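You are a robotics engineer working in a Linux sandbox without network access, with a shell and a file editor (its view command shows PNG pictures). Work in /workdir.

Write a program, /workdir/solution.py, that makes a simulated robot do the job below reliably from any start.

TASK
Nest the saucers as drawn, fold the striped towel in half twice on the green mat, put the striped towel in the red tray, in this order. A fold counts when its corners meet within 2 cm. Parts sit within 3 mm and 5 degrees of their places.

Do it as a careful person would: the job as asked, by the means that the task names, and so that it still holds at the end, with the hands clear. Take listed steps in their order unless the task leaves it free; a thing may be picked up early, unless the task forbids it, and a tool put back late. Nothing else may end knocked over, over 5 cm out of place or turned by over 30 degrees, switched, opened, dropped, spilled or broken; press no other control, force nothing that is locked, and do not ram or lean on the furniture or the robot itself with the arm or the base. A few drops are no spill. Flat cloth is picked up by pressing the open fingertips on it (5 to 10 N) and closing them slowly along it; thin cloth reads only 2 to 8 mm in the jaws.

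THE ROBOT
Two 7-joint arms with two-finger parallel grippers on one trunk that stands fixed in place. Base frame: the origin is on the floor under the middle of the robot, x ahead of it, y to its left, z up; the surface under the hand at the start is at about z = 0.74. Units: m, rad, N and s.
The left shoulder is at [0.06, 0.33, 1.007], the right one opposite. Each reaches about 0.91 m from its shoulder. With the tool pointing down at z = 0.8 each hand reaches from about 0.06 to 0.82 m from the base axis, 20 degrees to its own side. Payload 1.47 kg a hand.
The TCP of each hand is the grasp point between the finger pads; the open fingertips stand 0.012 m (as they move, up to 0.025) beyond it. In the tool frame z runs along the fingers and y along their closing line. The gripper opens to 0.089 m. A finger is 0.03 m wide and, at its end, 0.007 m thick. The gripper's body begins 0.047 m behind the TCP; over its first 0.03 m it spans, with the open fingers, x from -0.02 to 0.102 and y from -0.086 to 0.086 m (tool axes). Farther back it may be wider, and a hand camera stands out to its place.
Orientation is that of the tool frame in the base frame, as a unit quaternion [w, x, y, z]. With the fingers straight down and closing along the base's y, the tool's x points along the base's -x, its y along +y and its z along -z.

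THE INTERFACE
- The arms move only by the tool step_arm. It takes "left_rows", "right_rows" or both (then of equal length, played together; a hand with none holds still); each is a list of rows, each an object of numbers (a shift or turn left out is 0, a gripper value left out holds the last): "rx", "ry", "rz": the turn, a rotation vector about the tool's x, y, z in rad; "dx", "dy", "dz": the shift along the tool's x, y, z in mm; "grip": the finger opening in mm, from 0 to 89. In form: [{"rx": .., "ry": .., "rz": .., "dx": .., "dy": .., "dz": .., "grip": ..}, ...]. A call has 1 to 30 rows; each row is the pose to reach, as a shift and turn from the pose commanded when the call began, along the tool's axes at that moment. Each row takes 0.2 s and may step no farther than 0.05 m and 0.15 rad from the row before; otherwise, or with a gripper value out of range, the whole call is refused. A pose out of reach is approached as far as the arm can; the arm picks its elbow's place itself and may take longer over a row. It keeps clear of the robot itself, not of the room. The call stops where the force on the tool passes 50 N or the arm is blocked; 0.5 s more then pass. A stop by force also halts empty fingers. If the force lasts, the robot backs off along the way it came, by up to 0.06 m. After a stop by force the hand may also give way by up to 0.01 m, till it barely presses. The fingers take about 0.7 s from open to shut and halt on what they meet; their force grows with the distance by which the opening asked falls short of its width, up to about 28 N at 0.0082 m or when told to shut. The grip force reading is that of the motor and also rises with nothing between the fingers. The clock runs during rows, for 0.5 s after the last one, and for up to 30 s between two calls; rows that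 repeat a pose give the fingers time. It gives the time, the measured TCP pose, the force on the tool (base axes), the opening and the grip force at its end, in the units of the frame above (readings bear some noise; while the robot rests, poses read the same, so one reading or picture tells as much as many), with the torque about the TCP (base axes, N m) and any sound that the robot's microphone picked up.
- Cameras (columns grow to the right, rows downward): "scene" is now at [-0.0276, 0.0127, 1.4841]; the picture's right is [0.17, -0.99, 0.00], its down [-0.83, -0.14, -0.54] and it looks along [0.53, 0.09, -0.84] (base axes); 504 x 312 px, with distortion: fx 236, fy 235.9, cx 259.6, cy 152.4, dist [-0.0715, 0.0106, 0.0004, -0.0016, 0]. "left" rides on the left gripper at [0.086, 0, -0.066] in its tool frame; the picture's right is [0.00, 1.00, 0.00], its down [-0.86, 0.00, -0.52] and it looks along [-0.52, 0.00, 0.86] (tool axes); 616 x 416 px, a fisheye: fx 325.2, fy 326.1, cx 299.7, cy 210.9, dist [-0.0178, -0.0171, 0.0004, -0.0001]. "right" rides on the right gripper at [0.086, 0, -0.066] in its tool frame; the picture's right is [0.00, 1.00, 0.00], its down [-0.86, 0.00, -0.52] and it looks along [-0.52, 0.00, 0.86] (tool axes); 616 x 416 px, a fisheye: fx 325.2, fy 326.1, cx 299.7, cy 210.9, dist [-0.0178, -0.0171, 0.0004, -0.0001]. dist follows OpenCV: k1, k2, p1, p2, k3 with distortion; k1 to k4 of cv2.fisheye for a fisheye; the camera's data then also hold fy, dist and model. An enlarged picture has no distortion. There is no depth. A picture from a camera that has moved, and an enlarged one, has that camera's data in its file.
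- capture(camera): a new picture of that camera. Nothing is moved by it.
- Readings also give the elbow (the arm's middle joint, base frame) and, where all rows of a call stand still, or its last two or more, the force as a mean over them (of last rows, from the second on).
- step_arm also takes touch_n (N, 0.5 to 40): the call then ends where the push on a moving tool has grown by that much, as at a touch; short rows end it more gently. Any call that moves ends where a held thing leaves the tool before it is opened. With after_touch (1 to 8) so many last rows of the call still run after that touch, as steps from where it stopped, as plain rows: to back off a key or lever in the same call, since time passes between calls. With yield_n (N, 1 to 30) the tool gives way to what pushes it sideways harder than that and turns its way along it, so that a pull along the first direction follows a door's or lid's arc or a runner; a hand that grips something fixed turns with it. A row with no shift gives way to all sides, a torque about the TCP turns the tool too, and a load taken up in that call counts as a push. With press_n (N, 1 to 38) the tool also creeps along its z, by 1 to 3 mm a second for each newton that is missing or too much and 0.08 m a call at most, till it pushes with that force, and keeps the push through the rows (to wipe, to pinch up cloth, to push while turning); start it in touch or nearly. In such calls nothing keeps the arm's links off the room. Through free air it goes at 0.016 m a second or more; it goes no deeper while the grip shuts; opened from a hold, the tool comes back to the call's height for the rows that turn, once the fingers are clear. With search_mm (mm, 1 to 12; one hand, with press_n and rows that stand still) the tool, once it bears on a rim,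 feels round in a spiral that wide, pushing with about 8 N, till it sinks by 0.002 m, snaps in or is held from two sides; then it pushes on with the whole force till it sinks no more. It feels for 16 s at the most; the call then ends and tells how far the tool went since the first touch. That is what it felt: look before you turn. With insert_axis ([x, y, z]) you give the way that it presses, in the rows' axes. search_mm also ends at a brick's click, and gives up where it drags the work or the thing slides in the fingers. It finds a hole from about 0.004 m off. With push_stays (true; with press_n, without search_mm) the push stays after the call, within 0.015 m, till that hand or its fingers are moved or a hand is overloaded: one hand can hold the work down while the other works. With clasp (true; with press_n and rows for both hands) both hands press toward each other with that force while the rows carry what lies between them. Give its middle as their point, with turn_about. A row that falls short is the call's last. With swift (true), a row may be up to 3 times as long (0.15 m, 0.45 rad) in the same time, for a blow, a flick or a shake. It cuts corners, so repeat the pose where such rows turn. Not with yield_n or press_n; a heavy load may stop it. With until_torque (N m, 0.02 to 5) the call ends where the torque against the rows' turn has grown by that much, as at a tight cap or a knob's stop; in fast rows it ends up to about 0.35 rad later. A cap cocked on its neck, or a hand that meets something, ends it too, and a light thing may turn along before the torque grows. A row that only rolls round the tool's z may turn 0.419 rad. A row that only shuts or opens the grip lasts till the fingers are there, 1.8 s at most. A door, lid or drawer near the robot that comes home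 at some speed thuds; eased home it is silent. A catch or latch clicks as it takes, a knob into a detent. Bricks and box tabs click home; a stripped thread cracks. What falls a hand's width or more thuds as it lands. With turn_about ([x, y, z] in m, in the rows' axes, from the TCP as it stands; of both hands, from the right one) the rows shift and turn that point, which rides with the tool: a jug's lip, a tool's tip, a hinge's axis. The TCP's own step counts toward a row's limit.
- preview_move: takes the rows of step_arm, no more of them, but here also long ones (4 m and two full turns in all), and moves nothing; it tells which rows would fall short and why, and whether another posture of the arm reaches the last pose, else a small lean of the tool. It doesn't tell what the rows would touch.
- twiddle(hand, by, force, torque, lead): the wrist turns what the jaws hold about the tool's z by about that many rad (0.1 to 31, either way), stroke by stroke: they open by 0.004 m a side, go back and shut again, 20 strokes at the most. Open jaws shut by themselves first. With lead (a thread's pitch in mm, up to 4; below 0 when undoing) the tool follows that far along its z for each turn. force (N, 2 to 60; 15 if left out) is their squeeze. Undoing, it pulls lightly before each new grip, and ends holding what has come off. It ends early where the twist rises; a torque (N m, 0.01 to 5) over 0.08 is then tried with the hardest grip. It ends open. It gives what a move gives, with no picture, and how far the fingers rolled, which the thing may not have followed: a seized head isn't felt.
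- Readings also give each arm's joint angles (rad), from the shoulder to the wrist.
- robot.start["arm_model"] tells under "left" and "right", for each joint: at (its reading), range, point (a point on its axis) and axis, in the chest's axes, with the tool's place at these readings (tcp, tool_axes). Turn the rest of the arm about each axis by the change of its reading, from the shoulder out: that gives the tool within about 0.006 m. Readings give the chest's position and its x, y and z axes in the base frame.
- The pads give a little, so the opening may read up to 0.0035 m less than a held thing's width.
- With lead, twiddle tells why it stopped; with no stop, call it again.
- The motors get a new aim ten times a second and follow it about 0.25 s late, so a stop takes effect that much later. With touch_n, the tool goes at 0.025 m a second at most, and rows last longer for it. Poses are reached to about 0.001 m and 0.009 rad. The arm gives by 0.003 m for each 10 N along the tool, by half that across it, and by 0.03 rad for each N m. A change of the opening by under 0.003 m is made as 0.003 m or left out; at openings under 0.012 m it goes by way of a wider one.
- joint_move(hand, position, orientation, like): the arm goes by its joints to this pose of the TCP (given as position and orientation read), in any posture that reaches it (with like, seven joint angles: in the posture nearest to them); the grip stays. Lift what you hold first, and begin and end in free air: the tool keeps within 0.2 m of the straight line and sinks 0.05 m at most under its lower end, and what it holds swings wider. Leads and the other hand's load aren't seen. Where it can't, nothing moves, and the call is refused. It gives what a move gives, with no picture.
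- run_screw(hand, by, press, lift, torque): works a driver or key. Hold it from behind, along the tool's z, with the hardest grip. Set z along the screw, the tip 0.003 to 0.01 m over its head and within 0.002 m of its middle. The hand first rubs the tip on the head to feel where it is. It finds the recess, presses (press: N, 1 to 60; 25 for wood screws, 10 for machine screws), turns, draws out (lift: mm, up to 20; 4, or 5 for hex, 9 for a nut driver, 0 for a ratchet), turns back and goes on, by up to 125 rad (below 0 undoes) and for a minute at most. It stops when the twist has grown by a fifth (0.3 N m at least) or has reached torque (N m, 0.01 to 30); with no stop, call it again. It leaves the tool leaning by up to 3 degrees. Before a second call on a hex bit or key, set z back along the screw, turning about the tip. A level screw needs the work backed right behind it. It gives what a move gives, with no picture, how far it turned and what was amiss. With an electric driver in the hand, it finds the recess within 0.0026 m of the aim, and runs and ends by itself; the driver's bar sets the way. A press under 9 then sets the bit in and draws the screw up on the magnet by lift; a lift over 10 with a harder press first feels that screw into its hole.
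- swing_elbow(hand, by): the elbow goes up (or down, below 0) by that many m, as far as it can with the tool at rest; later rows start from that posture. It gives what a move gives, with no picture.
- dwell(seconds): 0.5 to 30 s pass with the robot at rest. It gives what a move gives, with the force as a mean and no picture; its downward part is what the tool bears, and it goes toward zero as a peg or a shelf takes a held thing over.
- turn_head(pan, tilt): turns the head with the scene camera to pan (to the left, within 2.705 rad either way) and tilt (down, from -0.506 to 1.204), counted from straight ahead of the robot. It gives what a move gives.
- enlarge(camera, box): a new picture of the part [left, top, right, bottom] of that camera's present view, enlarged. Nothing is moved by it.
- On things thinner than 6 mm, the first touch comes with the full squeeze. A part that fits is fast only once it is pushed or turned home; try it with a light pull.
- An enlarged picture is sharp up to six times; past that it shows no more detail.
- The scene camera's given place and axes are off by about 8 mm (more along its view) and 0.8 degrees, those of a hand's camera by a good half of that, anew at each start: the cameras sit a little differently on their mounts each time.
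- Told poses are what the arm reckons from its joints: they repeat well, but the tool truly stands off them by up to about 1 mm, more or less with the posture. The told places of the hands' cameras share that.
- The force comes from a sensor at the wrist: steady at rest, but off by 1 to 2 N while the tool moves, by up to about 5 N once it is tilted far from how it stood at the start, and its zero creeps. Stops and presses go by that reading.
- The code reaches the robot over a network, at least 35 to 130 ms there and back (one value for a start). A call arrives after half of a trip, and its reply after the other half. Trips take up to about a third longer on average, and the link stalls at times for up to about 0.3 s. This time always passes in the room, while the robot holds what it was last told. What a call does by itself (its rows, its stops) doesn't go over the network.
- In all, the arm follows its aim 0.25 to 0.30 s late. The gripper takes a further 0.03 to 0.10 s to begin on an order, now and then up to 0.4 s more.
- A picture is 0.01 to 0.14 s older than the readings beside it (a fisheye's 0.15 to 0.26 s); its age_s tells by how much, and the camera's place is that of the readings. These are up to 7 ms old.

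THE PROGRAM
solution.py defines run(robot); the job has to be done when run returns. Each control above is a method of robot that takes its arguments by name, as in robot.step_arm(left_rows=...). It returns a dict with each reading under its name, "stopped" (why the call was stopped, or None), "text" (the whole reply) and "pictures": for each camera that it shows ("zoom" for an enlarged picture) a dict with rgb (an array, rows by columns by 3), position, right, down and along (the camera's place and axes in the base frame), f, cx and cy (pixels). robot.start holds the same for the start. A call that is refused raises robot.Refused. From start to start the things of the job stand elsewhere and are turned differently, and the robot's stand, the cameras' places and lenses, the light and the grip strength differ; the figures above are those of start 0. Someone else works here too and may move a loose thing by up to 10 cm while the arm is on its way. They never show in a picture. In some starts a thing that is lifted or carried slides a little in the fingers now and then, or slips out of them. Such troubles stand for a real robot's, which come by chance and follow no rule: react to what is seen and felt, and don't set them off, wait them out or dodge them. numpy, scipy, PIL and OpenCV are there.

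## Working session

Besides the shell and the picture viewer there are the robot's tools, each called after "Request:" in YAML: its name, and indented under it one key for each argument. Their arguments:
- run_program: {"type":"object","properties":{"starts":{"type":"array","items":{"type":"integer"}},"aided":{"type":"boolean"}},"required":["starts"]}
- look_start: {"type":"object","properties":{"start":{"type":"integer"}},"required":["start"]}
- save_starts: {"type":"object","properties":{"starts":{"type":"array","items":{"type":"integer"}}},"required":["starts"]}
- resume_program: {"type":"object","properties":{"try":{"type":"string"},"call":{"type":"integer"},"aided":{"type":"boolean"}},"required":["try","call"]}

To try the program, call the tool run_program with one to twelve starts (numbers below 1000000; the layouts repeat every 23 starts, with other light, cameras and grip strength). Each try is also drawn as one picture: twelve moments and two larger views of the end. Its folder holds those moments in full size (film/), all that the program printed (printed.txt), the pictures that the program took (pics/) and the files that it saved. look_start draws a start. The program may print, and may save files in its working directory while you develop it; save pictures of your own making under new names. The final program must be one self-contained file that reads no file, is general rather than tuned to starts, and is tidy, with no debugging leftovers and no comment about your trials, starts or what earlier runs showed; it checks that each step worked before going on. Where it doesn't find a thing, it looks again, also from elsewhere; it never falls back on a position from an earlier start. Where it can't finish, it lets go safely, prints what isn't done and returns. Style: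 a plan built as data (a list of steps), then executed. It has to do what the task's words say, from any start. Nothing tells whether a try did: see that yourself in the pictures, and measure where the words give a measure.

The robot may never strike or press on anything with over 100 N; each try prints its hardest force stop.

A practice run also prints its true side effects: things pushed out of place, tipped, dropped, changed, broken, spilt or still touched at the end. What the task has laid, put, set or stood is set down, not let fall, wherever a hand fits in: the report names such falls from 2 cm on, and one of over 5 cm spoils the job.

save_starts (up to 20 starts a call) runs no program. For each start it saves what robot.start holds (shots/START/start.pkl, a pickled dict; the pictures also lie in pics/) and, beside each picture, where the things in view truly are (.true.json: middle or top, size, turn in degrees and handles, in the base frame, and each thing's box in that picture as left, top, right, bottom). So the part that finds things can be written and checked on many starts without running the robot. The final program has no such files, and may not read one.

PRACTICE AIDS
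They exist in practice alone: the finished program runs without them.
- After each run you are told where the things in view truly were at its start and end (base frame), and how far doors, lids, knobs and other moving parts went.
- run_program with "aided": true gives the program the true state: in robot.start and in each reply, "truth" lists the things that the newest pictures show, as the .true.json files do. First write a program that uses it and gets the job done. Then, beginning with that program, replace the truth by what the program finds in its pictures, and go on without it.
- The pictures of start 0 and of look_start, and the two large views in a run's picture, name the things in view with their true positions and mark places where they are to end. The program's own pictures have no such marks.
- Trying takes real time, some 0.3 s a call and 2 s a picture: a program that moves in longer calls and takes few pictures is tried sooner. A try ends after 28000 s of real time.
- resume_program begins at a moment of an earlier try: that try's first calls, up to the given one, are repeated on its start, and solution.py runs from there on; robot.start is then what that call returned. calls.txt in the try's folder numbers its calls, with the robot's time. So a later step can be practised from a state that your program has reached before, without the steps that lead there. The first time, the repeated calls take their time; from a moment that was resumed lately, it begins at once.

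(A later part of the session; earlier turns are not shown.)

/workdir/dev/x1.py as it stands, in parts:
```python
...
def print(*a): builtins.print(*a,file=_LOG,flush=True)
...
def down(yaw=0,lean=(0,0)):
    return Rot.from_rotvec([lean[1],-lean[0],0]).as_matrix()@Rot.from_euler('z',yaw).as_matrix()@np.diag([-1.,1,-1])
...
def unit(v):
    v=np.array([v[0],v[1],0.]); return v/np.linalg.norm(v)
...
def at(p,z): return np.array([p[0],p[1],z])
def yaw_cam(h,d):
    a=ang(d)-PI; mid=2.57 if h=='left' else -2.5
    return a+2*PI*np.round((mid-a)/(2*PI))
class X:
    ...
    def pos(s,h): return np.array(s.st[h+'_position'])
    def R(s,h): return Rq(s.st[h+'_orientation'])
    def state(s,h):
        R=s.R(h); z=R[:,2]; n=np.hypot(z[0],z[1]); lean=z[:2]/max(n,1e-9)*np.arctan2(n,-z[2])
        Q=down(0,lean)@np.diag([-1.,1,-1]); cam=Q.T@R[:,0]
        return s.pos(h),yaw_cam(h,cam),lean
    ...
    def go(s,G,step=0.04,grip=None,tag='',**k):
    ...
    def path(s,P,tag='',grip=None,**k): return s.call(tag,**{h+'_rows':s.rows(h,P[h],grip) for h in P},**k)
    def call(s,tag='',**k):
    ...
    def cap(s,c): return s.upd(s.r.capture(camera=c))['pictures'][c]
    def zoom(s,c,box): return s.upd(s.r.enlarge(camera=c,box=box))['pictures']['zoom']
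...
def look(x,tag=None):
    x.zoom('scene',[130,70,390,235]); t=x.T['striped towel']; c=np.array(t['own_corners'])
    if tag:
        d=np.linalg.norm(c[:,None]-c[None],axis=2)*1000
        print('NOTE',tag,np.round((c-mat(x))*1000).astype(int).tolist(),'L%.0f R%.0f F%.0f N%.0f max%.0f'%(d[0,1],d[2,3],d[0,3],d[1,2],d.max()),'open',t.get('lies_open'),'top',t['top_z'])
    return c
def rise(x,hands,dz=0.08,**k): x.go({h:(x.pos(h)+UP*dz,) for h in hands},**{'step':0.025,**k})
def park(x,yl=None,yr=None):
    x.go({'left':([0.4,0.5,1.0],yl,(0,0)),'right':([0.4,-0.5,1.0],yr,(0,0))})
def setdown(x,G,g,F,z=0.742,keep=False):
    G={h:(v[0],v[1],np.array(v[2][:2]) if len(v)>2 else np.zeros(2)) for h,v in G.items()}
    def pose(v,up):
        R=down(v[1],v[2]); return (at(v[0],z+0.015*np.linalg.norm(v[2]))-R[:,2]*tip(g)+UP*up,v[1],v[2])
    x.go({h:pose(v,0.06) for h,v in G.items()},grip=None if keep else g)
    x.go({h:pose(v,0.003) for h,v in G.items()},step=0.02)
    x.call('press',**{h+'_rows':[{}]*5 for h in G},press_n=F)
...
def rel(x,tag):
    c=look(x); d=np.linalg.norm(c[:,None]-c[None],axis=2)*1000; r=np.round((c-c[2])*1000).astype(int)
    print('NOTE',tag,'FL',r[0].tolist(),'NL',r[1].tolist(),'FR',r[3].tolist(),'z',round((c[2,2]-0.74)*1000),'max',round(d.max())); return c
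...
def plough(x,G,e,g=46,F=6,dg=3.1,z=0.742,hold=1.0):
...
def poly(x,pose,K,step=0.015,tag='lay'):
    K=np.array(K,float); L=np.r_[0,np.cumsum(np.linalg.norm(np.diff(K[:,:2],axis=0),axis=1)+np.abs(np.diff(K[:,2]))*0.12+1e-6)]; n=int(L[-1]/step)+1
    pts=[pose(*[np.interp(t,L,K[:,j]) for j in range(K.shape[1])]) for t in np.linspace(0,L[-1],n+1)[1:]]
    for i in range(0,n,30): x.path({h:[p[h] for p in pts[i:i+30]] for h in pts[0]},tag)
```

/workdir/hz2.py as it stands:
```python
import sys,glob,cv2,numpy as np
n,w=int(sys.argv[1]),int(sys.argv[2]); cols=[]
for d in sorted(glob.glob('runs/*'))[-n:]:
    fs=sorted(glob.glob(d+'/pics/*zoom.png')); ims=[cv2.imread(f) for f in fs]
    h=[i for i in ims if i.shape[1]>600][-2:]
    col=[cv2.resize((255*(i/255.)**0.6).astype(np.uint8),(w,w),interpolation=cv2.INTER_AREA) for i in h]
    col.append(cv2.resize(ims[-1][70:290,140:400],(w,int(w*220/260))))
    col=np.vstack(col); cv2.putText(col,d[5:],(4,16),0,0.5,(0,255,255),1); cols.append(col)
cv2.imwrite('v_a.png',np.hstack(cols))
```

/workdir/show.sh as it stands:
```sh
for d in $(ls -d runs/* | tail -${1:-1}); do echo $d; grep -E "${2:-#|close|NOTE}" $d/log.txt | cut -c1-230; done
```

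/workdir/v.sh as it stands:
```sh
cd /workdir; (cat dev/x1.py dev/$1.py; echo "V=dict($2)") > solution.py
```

View /workdir/v_a.png

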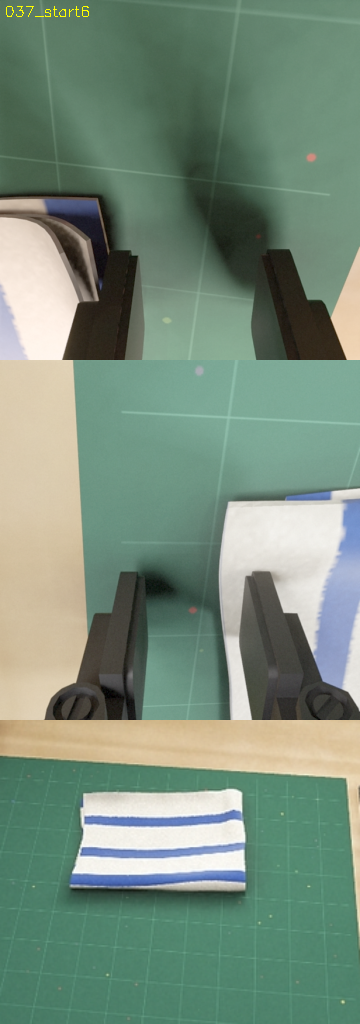

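```bash
cd /workdir && ls runs/037_start6/pics runs/037_start6/film | head -40; grep -E "lay|open" runs/037_start6/log.txt | cut -c1-150; python3 -c "
import cv2,glob,numpy as np
fs=sorted(glob.glob('runs/037_start6/pics/*zoom.png'));print(fs)
ims=[cv2.imread(f) for f in fs]
a=[i for i in ims if i.shape[1]>600][0]; b=cv2.resize(ims[-1][120:240,180:340],None,fx=5,fy=5,interpolation=cv2.INTER_CUBIC)
cv2.imwrite('v_a.png',np.hstack([a[:600,:400],b]))"
```

```text
runs/037_start6/film:
00_66s.png
01_73s.png
02_73s.png
03_78s.png
04_85s.png
05_85s.png
06_85s.png
07_85s.png
08_90s.png
09_95s.png
10_95s.png
11_95s.png

runs/037_start6/pics:
059_zoom.json
059_zoom.png
060_scene.json
060_scene.png
061_zoom.json
061_zoom.png
063_zoom.json
063_zoom.png
065_zoom.json
065_zoom.png
066_zoom.json
066_zoom.png
068_zoom.json
068_zoom.png
072_zoom.json
072_zoom.png
86.0 open left [0.5355, 0.1357, 0.7732] F [-0.6, -0.1, 2.4] T [0.01, -0.05, 0.0] op 0.03 0.0 
86.0 open right [0.5415, -0.0142, 0.7723] F [-0.2, 0.1, 2.0] T [-0.01, 0.02, -0.02] op 0.0304 0.0 
NOTE open FL [30, 10, -21] NL [7, 5, 5] FR [29, 2, -22] z 23 max 38
89.6 lay left [0.5867, 0.1405, 0.7725] F [-0.3, -0.2, 0.4] T [0.03, -0.04, 0.0] op 0.03 0.1 
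89.6 lay right [0.5924, -0.0115, 0.7732] F [-0.2, 0.1, -0.1] T [-0.02, -0.02, -0.01] op 0.0304 0.1 
['runs/037_start6/pics/059_zoom.png', 'runs/037_start6/pics/061_zoom.png', 'runs/037_start6/pics/063_zoom.png', 'runs/037_start6/pics/065_zoom.png', 'runs/037_start6/pics/066_zoom.png', 'runs/037_start6/pics/068_zoom.png', 'runs/037_start6/pics/072_zoom.png']
```

View /workdir/v_a.png

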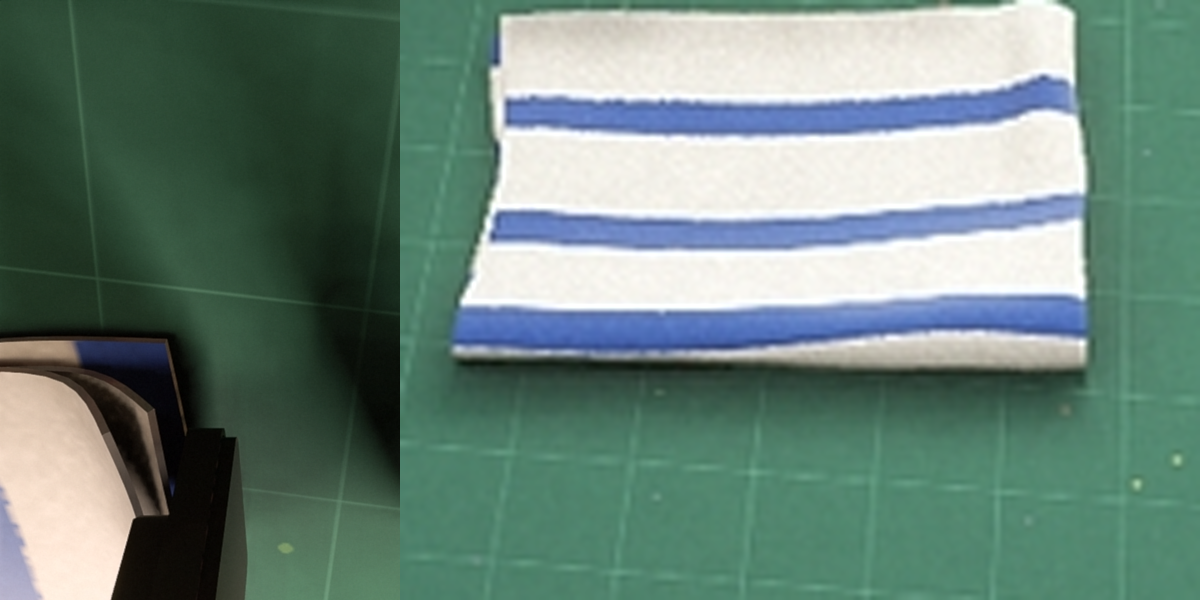

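```bash
cd /workdir && cat > dev/e25.py <<'EOF'
def run(robot):
    x=X(robot); x.cap('scene'); c=rel(x,'begin'); FL,NL,NR,FR=c
    v=dict(og=30,h=0.009,run=0.042,lean=0.1,F=8); v.update(V); print('NOTE',V)
    S={h:x.state(h) for h in HANDS}; e=-unit(S['left'][2]); a0=np.linalg.norm(S['left'][2])
    P={h:x.pos(h)+x.R(h)[:,2]*0.024 for h in HANDS}
    def pose(s,z,a=0): return {h:(at(P[h]+e*s,0.74+z)-down(S[h][1],e[:2]*a)[:,2]*0.024,S[h][1],e[:2]*a) for h in HANDS}
    x.call('open',**{h+'_rows':[{'grip':v['og']}]*2 for h in HANDS}); rel(x,'open')
    poly(x,pose,[(0,0.012,-a0),(0.0,v['h']+0.002,v['lean']),(v['run'],v['h'],v['lean'])],step=0.008); rel(x,'swept')
    x.call('press',**{h+'_rows':[{}]*10 for h in HANDS},press_n=v['F']); rel(x,'pressed')
    rise(x,HANDS,0.03); rel(x,'up')
    for h in HANDS: x.zoom(h,[170,100,430,330])
    rise(x,HANDS); park(x); rel(x,'free')
    robot.dwell(seconds=20); rel(x,'later')
EOF
sh v.sh e25 ""
```

```text
(no output)
```

Request:
resume_program:
  try: "036_start6"
  call: 41
  aided: true

```text
start 6: the program ran to its end; ended at 120 s after 17 calls; force stops 0; side effects: none; picture: runs/038_start6/film.png
truly, at the start (base frame, m): blue mixing saucer middle [0.29, -0.413, 0.753], turned 78.0 degrees; green mixing saucer middle [0.463, -0.311, 0.755], turned -106.0 degrees; yellow mixing saucer middle [0.37, -0.28, 0.755], turned -143.0 degrees; orange mixing saucer middle [0.528, -0.409, 0.754], turned 123.0 degrees; red mixing saucer middle [0.392, -0.403, 0.755], turned 78.0 degrees; saucer lid middle [0.248, -0.294, 0.76], turned 140.0 degrees; striped towel middle [0.306, 0.424, 0.728], its own corners [[0.482, 0.558, 0.664], [0.184, 0.556, 0.632], [0.178, 0.246, 0.684], [0.431, 0.212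, 0.744]], 78% lying open; green mat top [0.425, 0.05, 0.74], turned -90.0 degrees; linen tray top [0.625, 0.425, 0.744], turned -90.0 degrees; saucer board middle [0.425, -0.305, 0.743], turned -90.0 degrees; saucer stand middle [0.555, -0.257, 0.753], turned -90.0 degrees; red tray middle [0.625, 0.425, 0.752], turned -90.0 degrees
truly, at the end (base frame, m): blue mixing saucer middle [0.29, -0.413, 0.753], turned 78.0 degrees; green mixing saucer middle [0.463, -0.311, 0.755], turned -106.0 degrees; yellow mixing saucer middle [0.37, -0.28, 0.755], turned -143.0 degrees; orange mixing saucer middle [0.528, -0.409, 0.754], turned 123.0 degrees; red mixing saucer middle [0.392, -0.403, 0.755], turned 78.0 degrees; saucer lid middle [0.248, -0.294, 0.76], turned 140.0 degrees; striped towel middle [0.497, 0.052, 0.745], its own corners [[0.563, 0.16, 0.743], [0.563, 0.156, 0.756], [0.555, 0.153, 0.759], [0.562, 0.152, 0.741]], 27% lying open; green mat top [0.425, 0.05, 0.74], turned -90.0 degrees; linen tray top [0.625, 0.425, 0.744], turned -90.0 degrees; saucer board middle [0.425, -0.305, 0.743], turned -90.0 degrees; red tray middle [0.625, 0.425, 0.752], turned -90.0 degrees; saucer stand middle [0.555, -0.257, 0.753], turned -90.0 degrees
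```

```bash
cd /workdir && sh show.sh 1 "#|NOTE|press"; python3 hz2.py 1 360
```

```text
runs/038_start6
NOTE begin FL [29, 9, -9] NL [3, 4, 4] FR [28, 1, -10] z 11 max 32
NOTE {}
NOTE open FL [30, 10, -21] NL [7, 5, 5] FR [29, 2, -22] z 23 max 38
NOTE swept FL [3, 6, -13] NL [4, 3, -1] FR [1, -2, -13] z 14 max 15
92.5 press left [0.565, 0.138, 0.7709] F [-3.2, 1.0, 8.9] T [0.03, 0.19, -0.02] op 0.0308 1.1 
92.5 press right [0.5708, -0.0123, 0.7701] F [-1.7, -1.5, 8.8] T [-0.05, 0.18, 0.02] op 0.0308 1.2 
NOTE pressed FL [2, 7, -10] NL [4, 3, 0] FR [0, -1, -11] z 11 max 12
NOTE up FL [8, 7, -16] NL [8, 3, -3] FR [7, -1, -18] z 19 max 19
NOTE free FL [8, 7, -16] NL [8, 3, -3] FR [7, -1, -18] z 19 max 19
NOTE later FL [8, 7, -16] NL [8, 3, -3] FR [7, -1, -18] z 19 max 19
```

View /workdir/v_a.png

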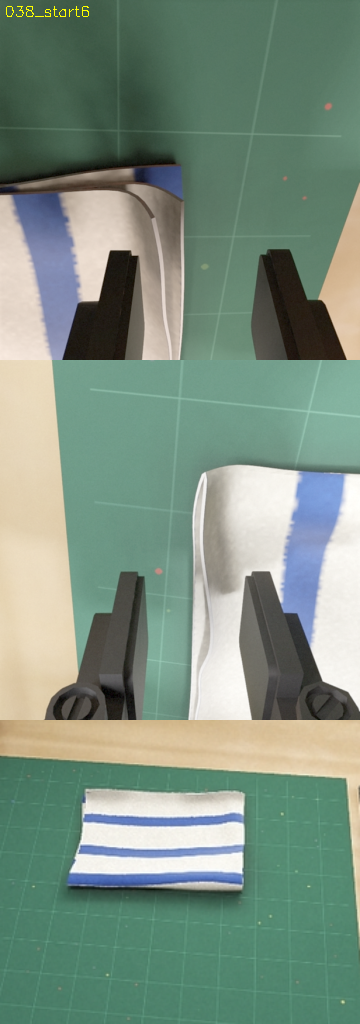

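```bash
cd /workdir && cat > dev/e26.py <<'EOF'
def run(robot):
    x=X(robot); x.cap('scene'); c=look(x,'begin'); FL,NL,NR,FR=c
    e=unit(FL+FR-NL-NR); u=np.array([-e[1],e[0],0])
    v=dict(d=33,g=46,t=0.08,F=6,dg=3.1,hold=1.0,lean=0.5,H=0.10,short=30,og=30); v.update(V); print('NOTE',V)
    s=(v['d']-v['g']/2)/1000
    G={'left':(NL-u*0.02+e*s,yaw_cam('left',u),e*v['t']),'right':(NR+u*0.02+e*s,yaw_cam('right',-u),e*v['t'])}
    plough(x,G,e,v['g'],v['F'],v['dg'],hold=v['hold']); look(x,'up')
    P={h:x.pos(h)+x.R(h)[:,2]*0.024 for h in G}
    def pose(s,z,a=0): return {h:(at(P[h]+e*s,0.74+z)-down(G[h][1],e[:2]*a)[:,2]*0.024,G[h][1],e[:2]*a) for h in G}
    S=0.30-(P['left']-NL)@e-v['short']/1000; H=v['H']
    poly(x,pose,[(0,.046,v['t']),(0.04,H*0.85,0),(S/2,H,-0.1),(S-0.05,H*0.75,-v['lean']*0.7),(S-0.01,0.03,-v['lean']),(S,0.012,-v['lean'])],step=0.012); c=look(x,'down')
    x.call('open',**{h+'_rows':[{'grip':v['og']}]*3 for h in G}); look(x,'open')
    poly(x,pose,[(S,0.012,-v['lean']),(S,0.009,0),(S+0.06,0.007,0)],step=0.008); look(x,'swept')
    rise(x,G,0.02)
    for h in HANDS: x.zoom(h,[170,100,430,330])
    rise(x,G); park(x); look(x,'free')
EOF
sh v.sh e26 ""
```

```text
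(no output)
```

Request:
resume_program:
  try: "018_start6"
  call: 12
  aided: true

```text
start 6: the program ran to its end; ended at 60 s after 22 calls; force stops 0; side effects: none; picture: runs/039_start6/film.png
truly, at the start (base frame, m): blue mixing saucer middle [0.29, -0.413, 0.753], turned 78.0 degrees; green mixing saucer middle [0.463, -0.311, 0.755], turned -106.0 degrees; yellow mixing saucer middle [0.37, -0.28, 0.755], turned -143.0 degrees; orange mixing saucer middle [0.528, -0.409, 0.754], turned 123.0 degrees; red mixing saucer middle [0.392, -0.403, 0.755], turned 78.0 degrees; saucer lid middle [0.248, -0.294, 0.76], turned 140.0 degrees; striped towel middle [0.306, 0.424, 0.728], its own corners [[0.482, 0.558, 0.664], [0.184, 0.556, 0.632], [0.178, 0.246, 0.684], [0.431, 0.212, 0.744]], 78% lying open; green mat top [0.425, 0.05, 0.74], turned -90.0 degrees; linen tray top [0.625, 0.425, 0.744], turned -90.0 degrees; saucer board middle [0.425, -0.305, 0.743], turned -90.0 degrees; saucer stand middle [0.555, -0.257, 0.753], turned -90.0 degrees; red tray middle [0.625, 0.425, 0.752], turned -90.0 degrees
truly, at the end (base frame, m): blue mixing saucer middle [0.29, -0.413, 0.753], turned 78.0 degrees; green mixing saucer middle [0.463, -0.311, 0.755], turned -106.0 degrees; yellow mixing saucer middle [0.37, -0.28, 0.755], turned -143.0 degrees; orange mixing saucer middle [0.528, -0.409, 0.754], turned 123.0 degrees; red mixing saucer middle [0.392, -0.403, 0.755], turned 78.0 degrees; saucer lid middle [0.248, -0.294, 0.76], turned 140.0 degrees; striped towel middle [0.485, 0.051, 0.743], its own corners [[0.532, 0.272, 0.741], [0.536, 0.268, 0.754], [0.573, -0.145, 0.753], [0.573, -0.145, 0.742]], 52% lying open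; green mat top [0.425, 0.05, 0.74], turned -90.0 degrees; linen tray top [0.625, 0.425, 0.744], turned -90.0 degrees; saucer board middle [0.425, -0.305, 0.743], turned -90.0 degrees; red tray middle [0.625, 0.425, 0.752], turned -90.0 degrees; saucer stand middle [0.555, -0.257, 0.753], turned -90.0 degrees
```

```bash
cd /workdir && sh show.sh 1 "#|NOTE"; python3 hz2.py 1 300
```

```text
runs/039_start6
NOTE begin [[108, 221, 1], [-186, 191, 1], [-144, -224, 2], [150, -199, 4]] L296 R295 F422 N417 max515 open 1.0 top 0.744
NOTE {}
NOTE plough [0.0024, 0.0024] [(0.0024, 25.7), (0.0024, 27.8)]
NOTE up [[105, 222, 1], [-156, 192, 44], [-113, -220, 44], [147, -195, 4]] L266 R264 F419 N414 max495 open 0.94 top 0.798
NOTE down [[105, 222, 1], [82, 214, 11], [125, -198, 12], [147, -195, 4]] L26 R24 F419 N414 max421 open 0.49 top 0.77
NOTE open [[108, 222, 1], [80, 211, 26], [129, -193, 26], [148, -195, 2]] L39 R31 F419 N407 max419 open 0.52 top 0.766
NOTE swept [[107, 222, 1], [111, 218, 14], [148, -195, 13], [148, -195, 2]] L14 R11 F419 N415 max419 open 0.52 top 0.757
NOTE free [[107, 222, 1], [111, 218, 14], [148, -195, 13], [148, -195, 2]] L14 R11 F419 N415 max419 open 0.52 top 0.757
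```

View /workdir/v_a.png

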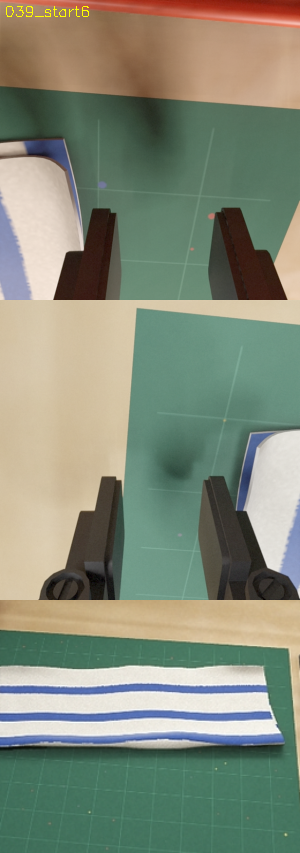

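```bash
cd /workdir && cat > dev/e27.py <<'EOF'
def zig(x,e,u,v,t0):
    S={h:x.state(h) for h in HANDS}
    P={h:x.pos(h)+x.R(h)[:,2]*0.024 for h in HANDS}; x0=P['left'][0]; z0=P['left'][2]-0.74
    def pose(s,z,a=0,w=0): return {h:(at(P[h]+e*(s-x0)+u*w,0.74+z)-down(S[h][1],e[:2]*a)[:,2]*0.024,S[h][1],e[:2]*a) for h in HANDS}
    T=v['T']; E=T+0.26+v['drag']
    poly(x,pose,[(x0,z0,t0),(T,0.18,0),(T,0.295,0)],step=0.02); rel(x,'hang')
    poly(x,pose,[(T,0.295,0),(T+0.04,0.25,0),(T+0.11,0.23,0),(E-v['drag']-0.02,v['hd']+0.02,0),(E,v['hd'],0)],step=v['st']); c=rel(x,'dragged')
    B=(c[0]+c[3])/2; sB=(B-P['left'])@e+x0; A=(c[1]+c[2])/2; w=(B-A)@u; print('NOTE sB',sB,w)
    H=v['H']; F=sB+v['short']/1000; L=v['lean']
    poly(x,pose,[(E,v['hd'],0,0),(sB+0.21,H,0,w/3),(sB+0.13,H,L/2,w),(F+0.045,H*0.7,L,w),(F+0.008,0.03,L,w),(F,v['zr'],L,w)],step=0.012); rel(x,'down')
    x.call('open',**{h+'_rows':[{'grip':v['og']}]*2 for h in HANDS}); rel(x,'open'); rise(x,HANDS,0.04)
    for h in HANDS: x.zoom(h,[170,100,430,330])
    park(x); rel(x,'free')
def run(robot):
    x=X(robot); x.cap('scene'); c=rel(x,'begin'); FL,NL,NR,FR=c
    e=unit(FL+FR-NL-NR); u=np.array([-e[1],e[0],0]); o=(NL+NR)/2
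    v=dict(io=20,ic=170,d=33,g=46,t=0.08,F=6,dg=3.1,hold=1.0,lean=0.3,H=0.105,short=24,og=46,T=0.34,drag=0.05,hd=0.06,st=0.015,zr=0.008,pinch=0); v.update(V); print('NOTE',V)
    if v['pinch']:
        s=(v['d']-v['g']/2)/1000
        G={'left':(o-u*v['io']/1000+e*s,yaw_cam('left',u),e*v['t']),'right':(o-u*v['ic']/1000+e*(s-0.006),yaw_cam('right',-u),e*v['t'])}
        plough(x,G,e,v['g'],v['F'],v['dg'],hold=v['hold']); rel(x,'up')
    zig(x,e,u,v,v['t'])
EOF
sh v.sh e27 ""
```

```text
(no output)
```

Request:
resume_program:
  try: "036_start6"
  call: 38
  aided: true

```text
start 6: the program ran to its end; ended at 102 s after 15 calls; force stops 0; side effects: none; picture: runs/040_start6/film.png
truly, at the start (base frame, m): blue mixing saucer middle [0.29, -0.413, 0.753], turned 78.0 degrees; green mixing saucer middle [0.463, -0.311, 0.755], turned -106.0 degrees; yellow mixing saucer middle [0.37, -0.28, 0.755], turned -143.0 degrees; orange mixing saucer middle [0.528, -0.409, 0.754], turned 123.0 degrees; red mixing saucer middle [0.392, -0.403, 0.755], turned 78.0 degrees; saucer lid middle [0.248, -0.294, 0.76], turned 140.0 degrees; striped towel middle [0.306, 0.424, 0.728], its own corners [[0.482, 0.558, 0.664], [0.184, 0.556, 0.632], [0.178, 0.246, 0.684], [0.431, 0.212, 0.744]], 78% lying open; green mat top [0.425, 0.05, 0.74], turned -90.0 degrees; linen tray top [0.625, 0.425, 0.744], turned -90.0 degrees; saucer board middle [0.425, -0.305, 0.743], turned -90.0 degrees; saucer stand middle [0.555, -0.257, 0.753], turned -90.0 degrees; red tray middle [0.625, 0.425, 0.752], turned -90.0 degrees
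truly, at the end (base frame, m): blue mixing saucer middle [0.29, -0.413, 0.753], turned 78.0 degrees; green mixing saucer middle [0.463, -0.311, 0.755], turned -106.0 degrees; yellow mixing saucer middle [0.37, -0.28, 0.755], turned -143.0 degrees; orange mixing saucer middle [0.528, -0.409, 0.754], turned 123.0 degrees; red mixing saucer middle [0.392, -0.403, 0.755], turned 78.0 degrees; saucer lid middle [0.248, -0.294, 0.76], turned 140.0 degrees; striped towel middle [0.458, 0.058, 0.745], its own corners [[0.381, 0.159, 0.741], [0.385, 0.153, 0.757], [0.394, 0.151, 0.746], [0.376, 0.145, 0.751]], 27% lying open; green mat top [0.425, 0.05, 0.74], turned -90.0 degrees; linen tray top [0.625, 0.425, 0.744], turned -90.0 degrees; saucer board middle [0.425, -0.305, 0.743], turned -90.0 degrees; red tray middle [0.625, 0.425, 0.752], turned -90.0 degrees; saucer stand middle [0.555, -0.257, 0.753], turned -90.0 degrees
```

```bash
cd /workdir && sh show.sh 1 "#|NOTE"; python3 hz2.py 1 300
```

```text
runs/040_start6
NOTE begin FL [263, 28, -39] NL [0, 4, 6] FR [263, 20, -40] z 41 max 268
NOTE {}
NOTE hang FL [-9, 13, -267] NL [1, 4, 5] FR [-20, 4, -268] z 293 max 274
NOTE dragged FL [-246, -3, -55] NL [0, 4, 6] FR [-251, -16, -45] z 56 max 257
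NOTE sB 0.3972781816125851 0.009254749308569888
NOTE down FL [-20, 7, -3] NL [-1, 4, 6] FR [-25, -6, 5] z 4 max 26
NOTE open FL [-19, 8, -4] NL [-2, 4, 4] FR [-24, -5, 2] z 5 max 25
NOTE free FL [-13, 8, -5] NL [-9, 2, 11] FR [-18, -6, 5] z 6 max 20
```

View /workdir/v_a.png

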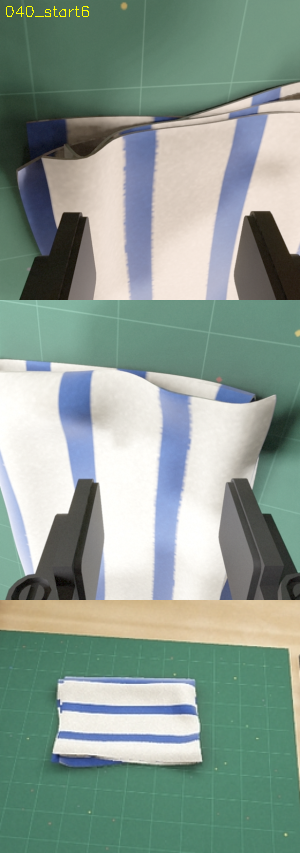

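```bash
cd /workdir && cat > dev/e28.py <<'EOF'
def run(robot):
    x=X(robot); x.cap('scene'); c=rel(x,'begin'); FL,NL,NR,FR=c
    e=unit(FL+FR-NL-NR); u=np.array([-e[1],e[0],0]); o=(NL+NR)/2
    v=dict(io=20,ic=170,d=33,g=46,t=0.08,F=6,dg=3.1,hold=1.0); v.update(V); print('NOTE',V)
    s=(v['d']-v['g']/2)/1000; g=v['g']
    G={'left':(o-u*v['io']/1000+e*s,yaw_cam('left',u),e*v['t']),'right':(o-u*v['ic']/1000+e*(s-0.006),yaw_cam('right',-u),e*v['t'])}
    setdown(x,G,g,v['F']); ims={h:[] for h in G}
    def snap():
        for h in G: ims[h].append(x.zoom(h,[215,170,385,320])['rgb'])
    snap(); gs=list(np.arange(g-v['dg'],10,-v['dg']))+[6,0,0]; g0=g
    for part in np.array_split(np.array(gs),5):
        x.call('close',**{h+'_rows':[dict(zip(('dx','dy','dz'),map(float,x.R(h).T@(e*(g0-max(a,4))/2*v['hold']))),grip=float(a)) for a in part] for h in G},press_n=v['F']); g0=max(part[-1],4); snap()
    x.go({h:(at(x.pos(h),0.81),) for h in G},step=0.01,grip=0); snap(); rel(x,'up')
    im=np.vstack([np.hstack([cv2.resize((255*(i/255.)**0.6).astype(np.uint8),(230,205),interpolation=cv2.INTER_AREA) for i in ims[h]]) for h in G])
    cv2.imwrite('strip.png',im[...,::-1])
EOF
sh v.sh e28 ""
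```

```text
(no output)
```

Request:
resume_program:
  try: "027_start6"
  call: 31
  aided: true

```text
start 6: the program ran to its end; ended at 83 s after 26 calls; force stops 0; side effects: brush towel is still touched; picture: runs/041_start6/film.png
truly, at the start (base frame, m): blue mixing saucer middle [0.29, -0.413, 0.753], turned 78.0 degrees; green mixing saucer middle [0.463, -0.311, 0.755], turned -106.0 degrees; yellow mixing saucer middle [0.37, -0.28, 0.755], turned -143.0 degrees; orange mixing saucer middle [0.528, -0.409, 0.754], turned 123.0 degrees; red mixing saucer middle [0.392, -0.403, 0.755], turned 78.0 degrees; saucer lid middle [0.248, -0.294, 0.76], turned 140.0 degrees; striped towel middle [0.306, 0.424, 0.728], its own corners [[0.482, 0.558, 0.664], [0.184, 0.556, 0.632], [0.178, 0.246, 0.684], [0.431, 0.212, 0.744]], 78% lying open; green mat top [0.425, 0.05, 0.74], turned -90.0 degrees; linen tray top [0.625, 0.425, 0.744], turned -90.0 degrees; saucer board middle [0.425, -0.305, 0.743], turned -90.0 degrees; saucer stand middle [0.555, -0.257, 0.753], turned -90.0 degrees; red tray middle [0.625, 0.425, 0.752], turned -90.0 degrees
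truly, at the end (base frame, m): blue mixing saucer middle [0.29, -0.413, 0.753], turned 78.0 degrees; green mixing saucer middle [0.463, -0.311, 0.755], turned -106.0 degrees; yellow mixing saucer middle [0.37, -0.28, 0.755], turned -143.0 degrees; orange mixing saucer middle [0.528, -0.409, 0.754], turned 123.0 degrees; red mixing saucer middle [0.392, -0.403, 0.755], turned 78.0 degrees; saucer lid middle [0.248, -0.294, 0.76], turned 140.0 degrees; striped towel middle [0.405, 0.044, 0.752], its own corners [[0.545, 0.16, 0.742], [0.282, 0.136, 0.787], [0.282, 0.132, 0.782], [0.545, 0.153, 0.741]], 47% lying open; green mat top [0.425, 0.05, 0.74], turned -90.0 degrees; linen tray top [0.625, 0.425, 0.744], turned -90.0 degrees; saucer board middle [0.425, -0.305, 0.743], turned -90.0 degrees; saucer stand middle [0.555, -0.257, 0.753], turned -90.0 degrees
```

```bash
cd /workdir && sh show.sh 1 "#|NOTE|close|press" | cut -c1-120; cp $(ls -d runs/* | tail -1)/strip.png v_a.png
```

```text
runs/041_start6
NOTE begin FL [298, 30, 1] NL [-1, 3, 2] FR [296, 21, 0] z 1 max 300
NOTE {}
73.6 press left [0.2637, 0.1145, 0.7654] F [-1.3, 2.4, 7.2] T [0.0, 0.19, -0.03] op 0.0468 1.7 
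73.6 press right [0.2704, -0.0364, 0.7655] F [0.1, -2.5, 3.9] T [-0.03, 0.11, 0.08] op 0.0464 0.5 
75.0 close left [0.2686, 0.1141, 0.7659] F [-2.5, -0.9, 4.4] T [-0.02, 0.1, 0.01] op 0.0376 0.8 
75.0 close right [0.2741, -0.0356, 0.7666] F [0.0, -0.2, 0.0] T [0.03, -0.02, 0.0] op 0.0364 0.0 
76.5 close left [0.273, 0.1149, 0.7665] F [-2.5, -0.4, 4.3] T [0.01, 0.05, -0.01] op 0.0276 0.8 
76.5 close right [0.2795, -0.0355, 0.7664] F [0.1, 0.2, 0.4] T [0.01, -0.02, 0.01] op 0.024 0.5 
78.2 close left [0.2781, 0.1149, 0.766] F [-2.2, 0.8, 5.8] T [0.02, -0.01, 0.0] op 0.018 0.1 
78.2 close right [0.284, -0.0346, 0.7661] F [0.5, -0.9, 2.8] T [0.03, -0.06, -0.01] op 0.0148 0.2 
79.6 close left [0.2836, 0.1156, 0.7662] F [-3.3, 0.5, 9.7] T [0.06, -0.05, 0.01] op 0.0076 3.6 
79.6 close right [0.288, -0.0344, 0.7657] F [-2.2, -0.3, 7.4] T [-0.02, -0.01, 0.0] op 0.008 5.8 
80.8 close left [0.2853, 0.1154, 0.7666] F [-2.5, -1.3, 6.4] T [0.03, -0.02, 0.0] op 0.0076 4.3 
80.8 close right [0.2893, -0.0344, 0.766] F [-2.1, 0.5, 5.2] T [0.02, 0.0, 0.0] op 0.008 5.5 
NOTE up FL [263, 28, -40] NL [0, 4, 5] FR [263, 21, -41] z 42 max 268
```

View /workdir/v_a.png

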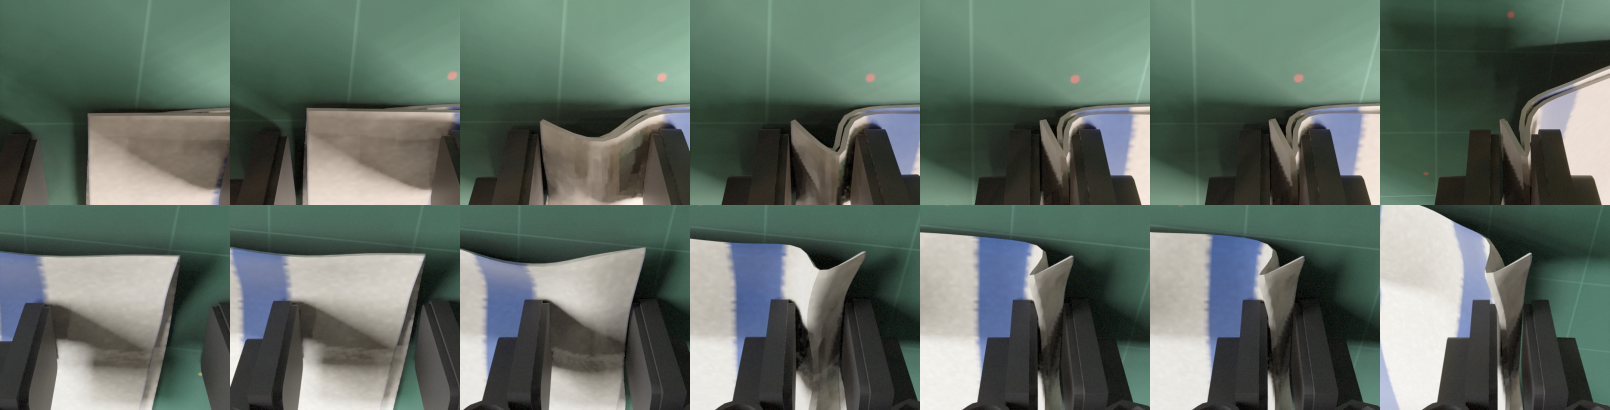

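```bash
cd /workdir && ls dev; cat dev/e19.py; cat dev/lay.py | head -30; python3 dev/lay.py 2>/dev/null | head -30; cat dev/cam.py
```

```text
cam.py
e1.py
e10.py
e11.py
e12.py
e13.py
e14.py
e15.py
e16.py
e17.py
e18.py
e19.py
e2.py
e20.py
e21.py
e22.py
e23.py
e24.py
e25.py
e26.py
e27.py
e28.py
e3.py
e4.py
e5.py
e6.py
e7.py
e8.py
e9.py
lay.py
x0.py
x1.py
def run(robot):
    x=X(robot); x.cap('scene')
    c=look(x,'flat'); a0,a1,b0,b1=frame(c,'x'); u=unit(a1+b1-a0-b0); e=unit(a0+a1-b0-b1)
    G={'left':((a0+a1)/2-e*0.025,yaw_cam('left',e)),'right':((b0+b1)/2+e*0.025,yaw_cam('right',-e))}
    park(x,G['left'][1],G['right'][1]); pinch(x,G)
    c=lay(x,G,-u,0.21,0.105,0.22,lean=0.4,tag='f1')
    park(x,yaw_cam('left',u),yaw_cam('right',-u)); FL,NL,NR,FR=look(x,'f1 clear')
    e=unit(FL+FR-NL-NR); u=np.array([-e[1],e[0],0]); o=(FL+FR+NL+NR)/4
    G={'left':(o-u*0.012,yaw_cam('left',u),-u*0.1),'right':(o-u*0.185,yaw_cam('right',-u),u*0.0)}
    setdown(x,G,44,6,0.743); x.cap('left');x.cap('right'); close(x,G,44,6); x.cap('left');x.cap('right')
    x.go({h:(at(x.pos(h),0.81),) for h in G},step=0.01,grip=0,tag='close up'); x.cap('left');x.cap('right'); look(x,'p2')
    c=lay(x,G,e,0.15,0.12,0.16,lean=0.4,drag=0.03,tag='f2',pics=True)
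    park(x); look(x,'end')
import json,glob,numpy as np,pickle
np.set_printoptions(precision=3,suppress=True,linewidth=220)
for s in range(23):
    T={}
    for f in glob.glob(f'shots/{s}/pics/*.true.json'):
        j=json.load(open(f)); j=j if isinstance(j,list) else j.get('things',j)
        for t in j: T[t['name']]=t
    if s==0: print(T['striped towel']); print(T['green mat']); print(T['blue mixing saucer'])
    m=np.array(T['green mat'].get('middle',T['green mat'].get('top')))
    if 'striped towel' in T:
        c=np.array(T['striped towel']['own_corners']); d=c-[m[0],m[1],0.74]
        e=c[3]-c[2]
        print(s,m[:2],(d*1000).round().astype(int).tolist(),round(np.degrees(np.arctan2(e[1],e[0]))))
{'name': 'striped towel', 'centre': [0.398, 0.346, 0.742], 'corners': [[0.216, 0.176, 0.722], [0.503, 0.114, 0.744], [0.582, 0.52, 0.745], [0.302, 0.575, 0.715]], 'top_z': 0.772, 'own_corners': [[0.582, 0.52, 0.745], [0.302, 0.575, 0.715], [0.216, 0.176, 0.722], [0.503, 0.114, 0.744]], 'lies_open': 1.0, 'box': [122, -69, 553, 228]}
{'name': 'green mat', 'top': [0.475, 0.05, 0.74], 'size': [0.48, 0.4], 'yaw': -90.0}
{'name': 'blue mixing saucer', 'centre': [0.33, -0.353, 0.755], 'size': [0.058, 0.058, 0.018], 'yaw': -90.0, 'tilt': 0, 'foot_top_z': [0.746, 0.764]}
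0 [0.475 0.05 ] [[107, 470, 5], [-173, 525, -25], [-259, 126, -18], [28, 64, 4]] -12
1 [0.425 0.05 ] [[95, 505, -5], [-203, 517, -28], [-221, 114, 2], [79, 108, 4]] -1
2 [0.475 0.1  ] [[15, 513, -105], [-277, 525, -58], [-217, 146, 2], [78, 195, 4]] 9
3 [0.475 0.1  ] [[-17, 535, -19], [-243, 456, -68], [-190, 50, 2], [98, 134, 4]] 16
4 [ 0.425 -0.1  ] [[110, 493, 25], [-179, 519, -17], [-228, 107, 2], [70, 79, 4]] -5
5 [ 0.425 -0.05 ] [[114, 430, 5], [-153, 525, -26], [-252, 145, -67], [-25, 40, 4]] -25
6 [0.425 0.05 ] [[57, 508, -76], [-241, 506, -108], [-247, 196, -56], [6, 162, 4]] -8
7 [0.475 0.   ] [[54, 511, -79], [-245, 509, -63], [-226, 147, 2], [73, 164, 4]] 3
8 [0.525 0.   ] [[93, 511, -48], [-200, 506, -103], [-256, 190, -23], [31, 150, 4]] -8
9 [ 0.475 -0.1  ] [[-14, 533, -32], [-244, 456, -63], [-174, 53, 2], [111, 145, 4]] 18
10 [0.475 0.05 ] [[41, 515, -61], [-258, 513, -45], [-237, 128, 2], [62, 147, 4]] 4
11 [0.425 0.1  ] [[-2, 519, -74], [-246, 517, -62], [-213, 106, 2], [80, 168, 4]] 12
12 [ 0.475 -0.1  ] [[67, 521, 11], [-229, 490, 1], [-186, 70, 2], [111, 107, 4]] 7
13 [ 0.425 -0.1  ] [[93, 455, 33], [-194, 502, 1], [-255, 85, -13], [37, 42, 4]] -8
14 [ 0.425 -0.05 ] [[66, 497, 43], [-193, 517, -46], [-254, 141, -40], [14, 83, 4]] -12
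15 [0.425 0.05 ] [[60, 512, -81], [-238, 507, -105], [-249, 190, -39], [23, 167, 4]] -5
16 [ 0.475 -0.1  ] [[32, 509, -61], [-261, 519, -67], [-245, 150, -44], [20, 144, 4]] -1
17 [0.425 0.   ] [[107, 511, -49], [-191, 506, -94], [-238, 180, 2], [60, 152, 4]] -5
18 [0.575 0.1  ] [[51, 505, 1], [-246, 524, -17], [-250, 109, -49], [12, 84, 4]] -5
19 [0.525 0.05 ] [[-1, 519, -75], [-251, 520, -59], [-212, 108, 2], [81, 170, 4]] 12
20 [0.575 0.05 ] [[-9, 536, -19], [-250, 431, -50], [-134, 39, 2], [140, 158, 4]] 23
21 [ 0.575 -0.1  ] [[16, 530, -46], [-252, 471, -28], [-151, 67, 2], [133, 162, 4]] 18
22 [ 0.525 -0.1  ] [[37, 522, -33], [-259, 529, -26], [-247, 116, -23], [39, 120, 4]] 1
import numpy as np, cv2, json
def load(f):
    j=json.load(open(f[:-4]+'.json')); j['rgb']=cv2.imread(f)[:,:,::-1].copy(); return j
def project(c,P):
    P=np.asarray(P,float); d=P-np.array(c['position']); X=d@np.array(c['right']); Y=d@np.array(c['down']); Z=d@np.array(c['along'])
    Z=np.maximum(Z,1e-6); a,b=X/Z,Y/Z; k=c.get('dist')
    if k is not None and c.get('model')=='fisheye':
        r=np.hypot(a,b)+1e-12; t=np.arctan(r); s=t*(1+k[0]*t**2+k[1]*t**4+k[2]*t**6+k[3]*t**8)/r; a,b=a*s,b*s
    elif k is not None:
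        r2=a*a+b*b; s=1+k[0]*r2+k[1]*r2**2+k[4]*r2**3
        a,b=a*s+2*k[2]*a*b+k[3]*(r2+2*a*a),b*s+k[2]*(r2+2*b*b)+2*k[3]*a*b
    return np.stack([c['f']*a+c['cx'],c.get('fy',c['f'])*b+c['cy']],-1)
def ortho(c,o,hx,hy,z=0.741,res=0.001):
    xs=o[0]+hx-np.arange(int(2*hx/res))*res; ys=o[1]+hy-np.arange(int(2*hy/res))*res
    P=np.stack(np.broadcast_arrays(xs[:,None],ys[None],z),-1); uv=project(c,P).astype(np.float32)
    return cv2.remap(c['rgb'],uv[...,0],uv[...,1],cv2.INTER_CUBIC)
```

```bash
cd /workdir && cat dev/e18.py | head -14; cat > dev/sh1.py <<'EOF'
import sys; sys.path.insert(0,'dev')
from cam import *
import glob
ims=[]
for s in (0,2,5,6,13,18,20,21):
    ims.append(cv2.resize(cv2.imread(f'shots/{s}/pics/000_scene.png' if glob.glob(f'shots/{s}/pics/000_scene.png') else glob.glob(f'shots/{s}/pics/*scene.png')[0]),(400,248),interpolation=cv2.INTER_AREA))
cv2.imwrite('v_a.png',np.vstack([np.hstack(ims[:4]),np.hstack(ims[4:])]))
EOF
python3 dev/sh1.py
```

```text
def run(robot):
    x=X(robot); x.cap('scene')
    c=look(x,'flat'); a0,a1,b0,b1=frame(c,'y'); e=unit(a1+b1-a0-b0); u=unit(a0+a1-b0-b1)
    G={'left':((a0+a1)/2-u*0.025,yaw_cam('left',-u)),'right':((b0+b1)/2+u*0.025,yaw_cam('right',u))}
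    park(x,G['left'][1],G['right'][1]); pinch(x,G)
    c=lay(x,G,-e,0.15,0.04,0.16,lean=0.4,tag='f1')
    park(x,yaw_cam('left',e),yaw_cam('right',-e)); FL,NL,NR,FR=look(x,'f1 clear')
    u=unit(FL+NL-FR-NR); e=np.array([u[1],-u[0],0]); o=(FL+FR+NL+NR)/4
    G={'left':(o-e*0.010,yaw_cam('left',e),-e*0.1),'right':(o-e*0.135,yaw_cam('right',-e),e*0.05)}
    setdown(x,G,44,6,0.743); x.cap('left');x.cap('right'); close(x,G,44,6); x.cap('left');x.cap('right')
    x.go({h:(at(x.pos(h),0.81),) for h in G},step=0.01,grip=0,tag='close up'); x.cap('left');x.cap('right'); look(x,'p2')
    c=lay(x,G,u,0.21,0.105,0.22,lean=0.4,tag='f2',pics=True)
    park(x); look(x,'end')
```

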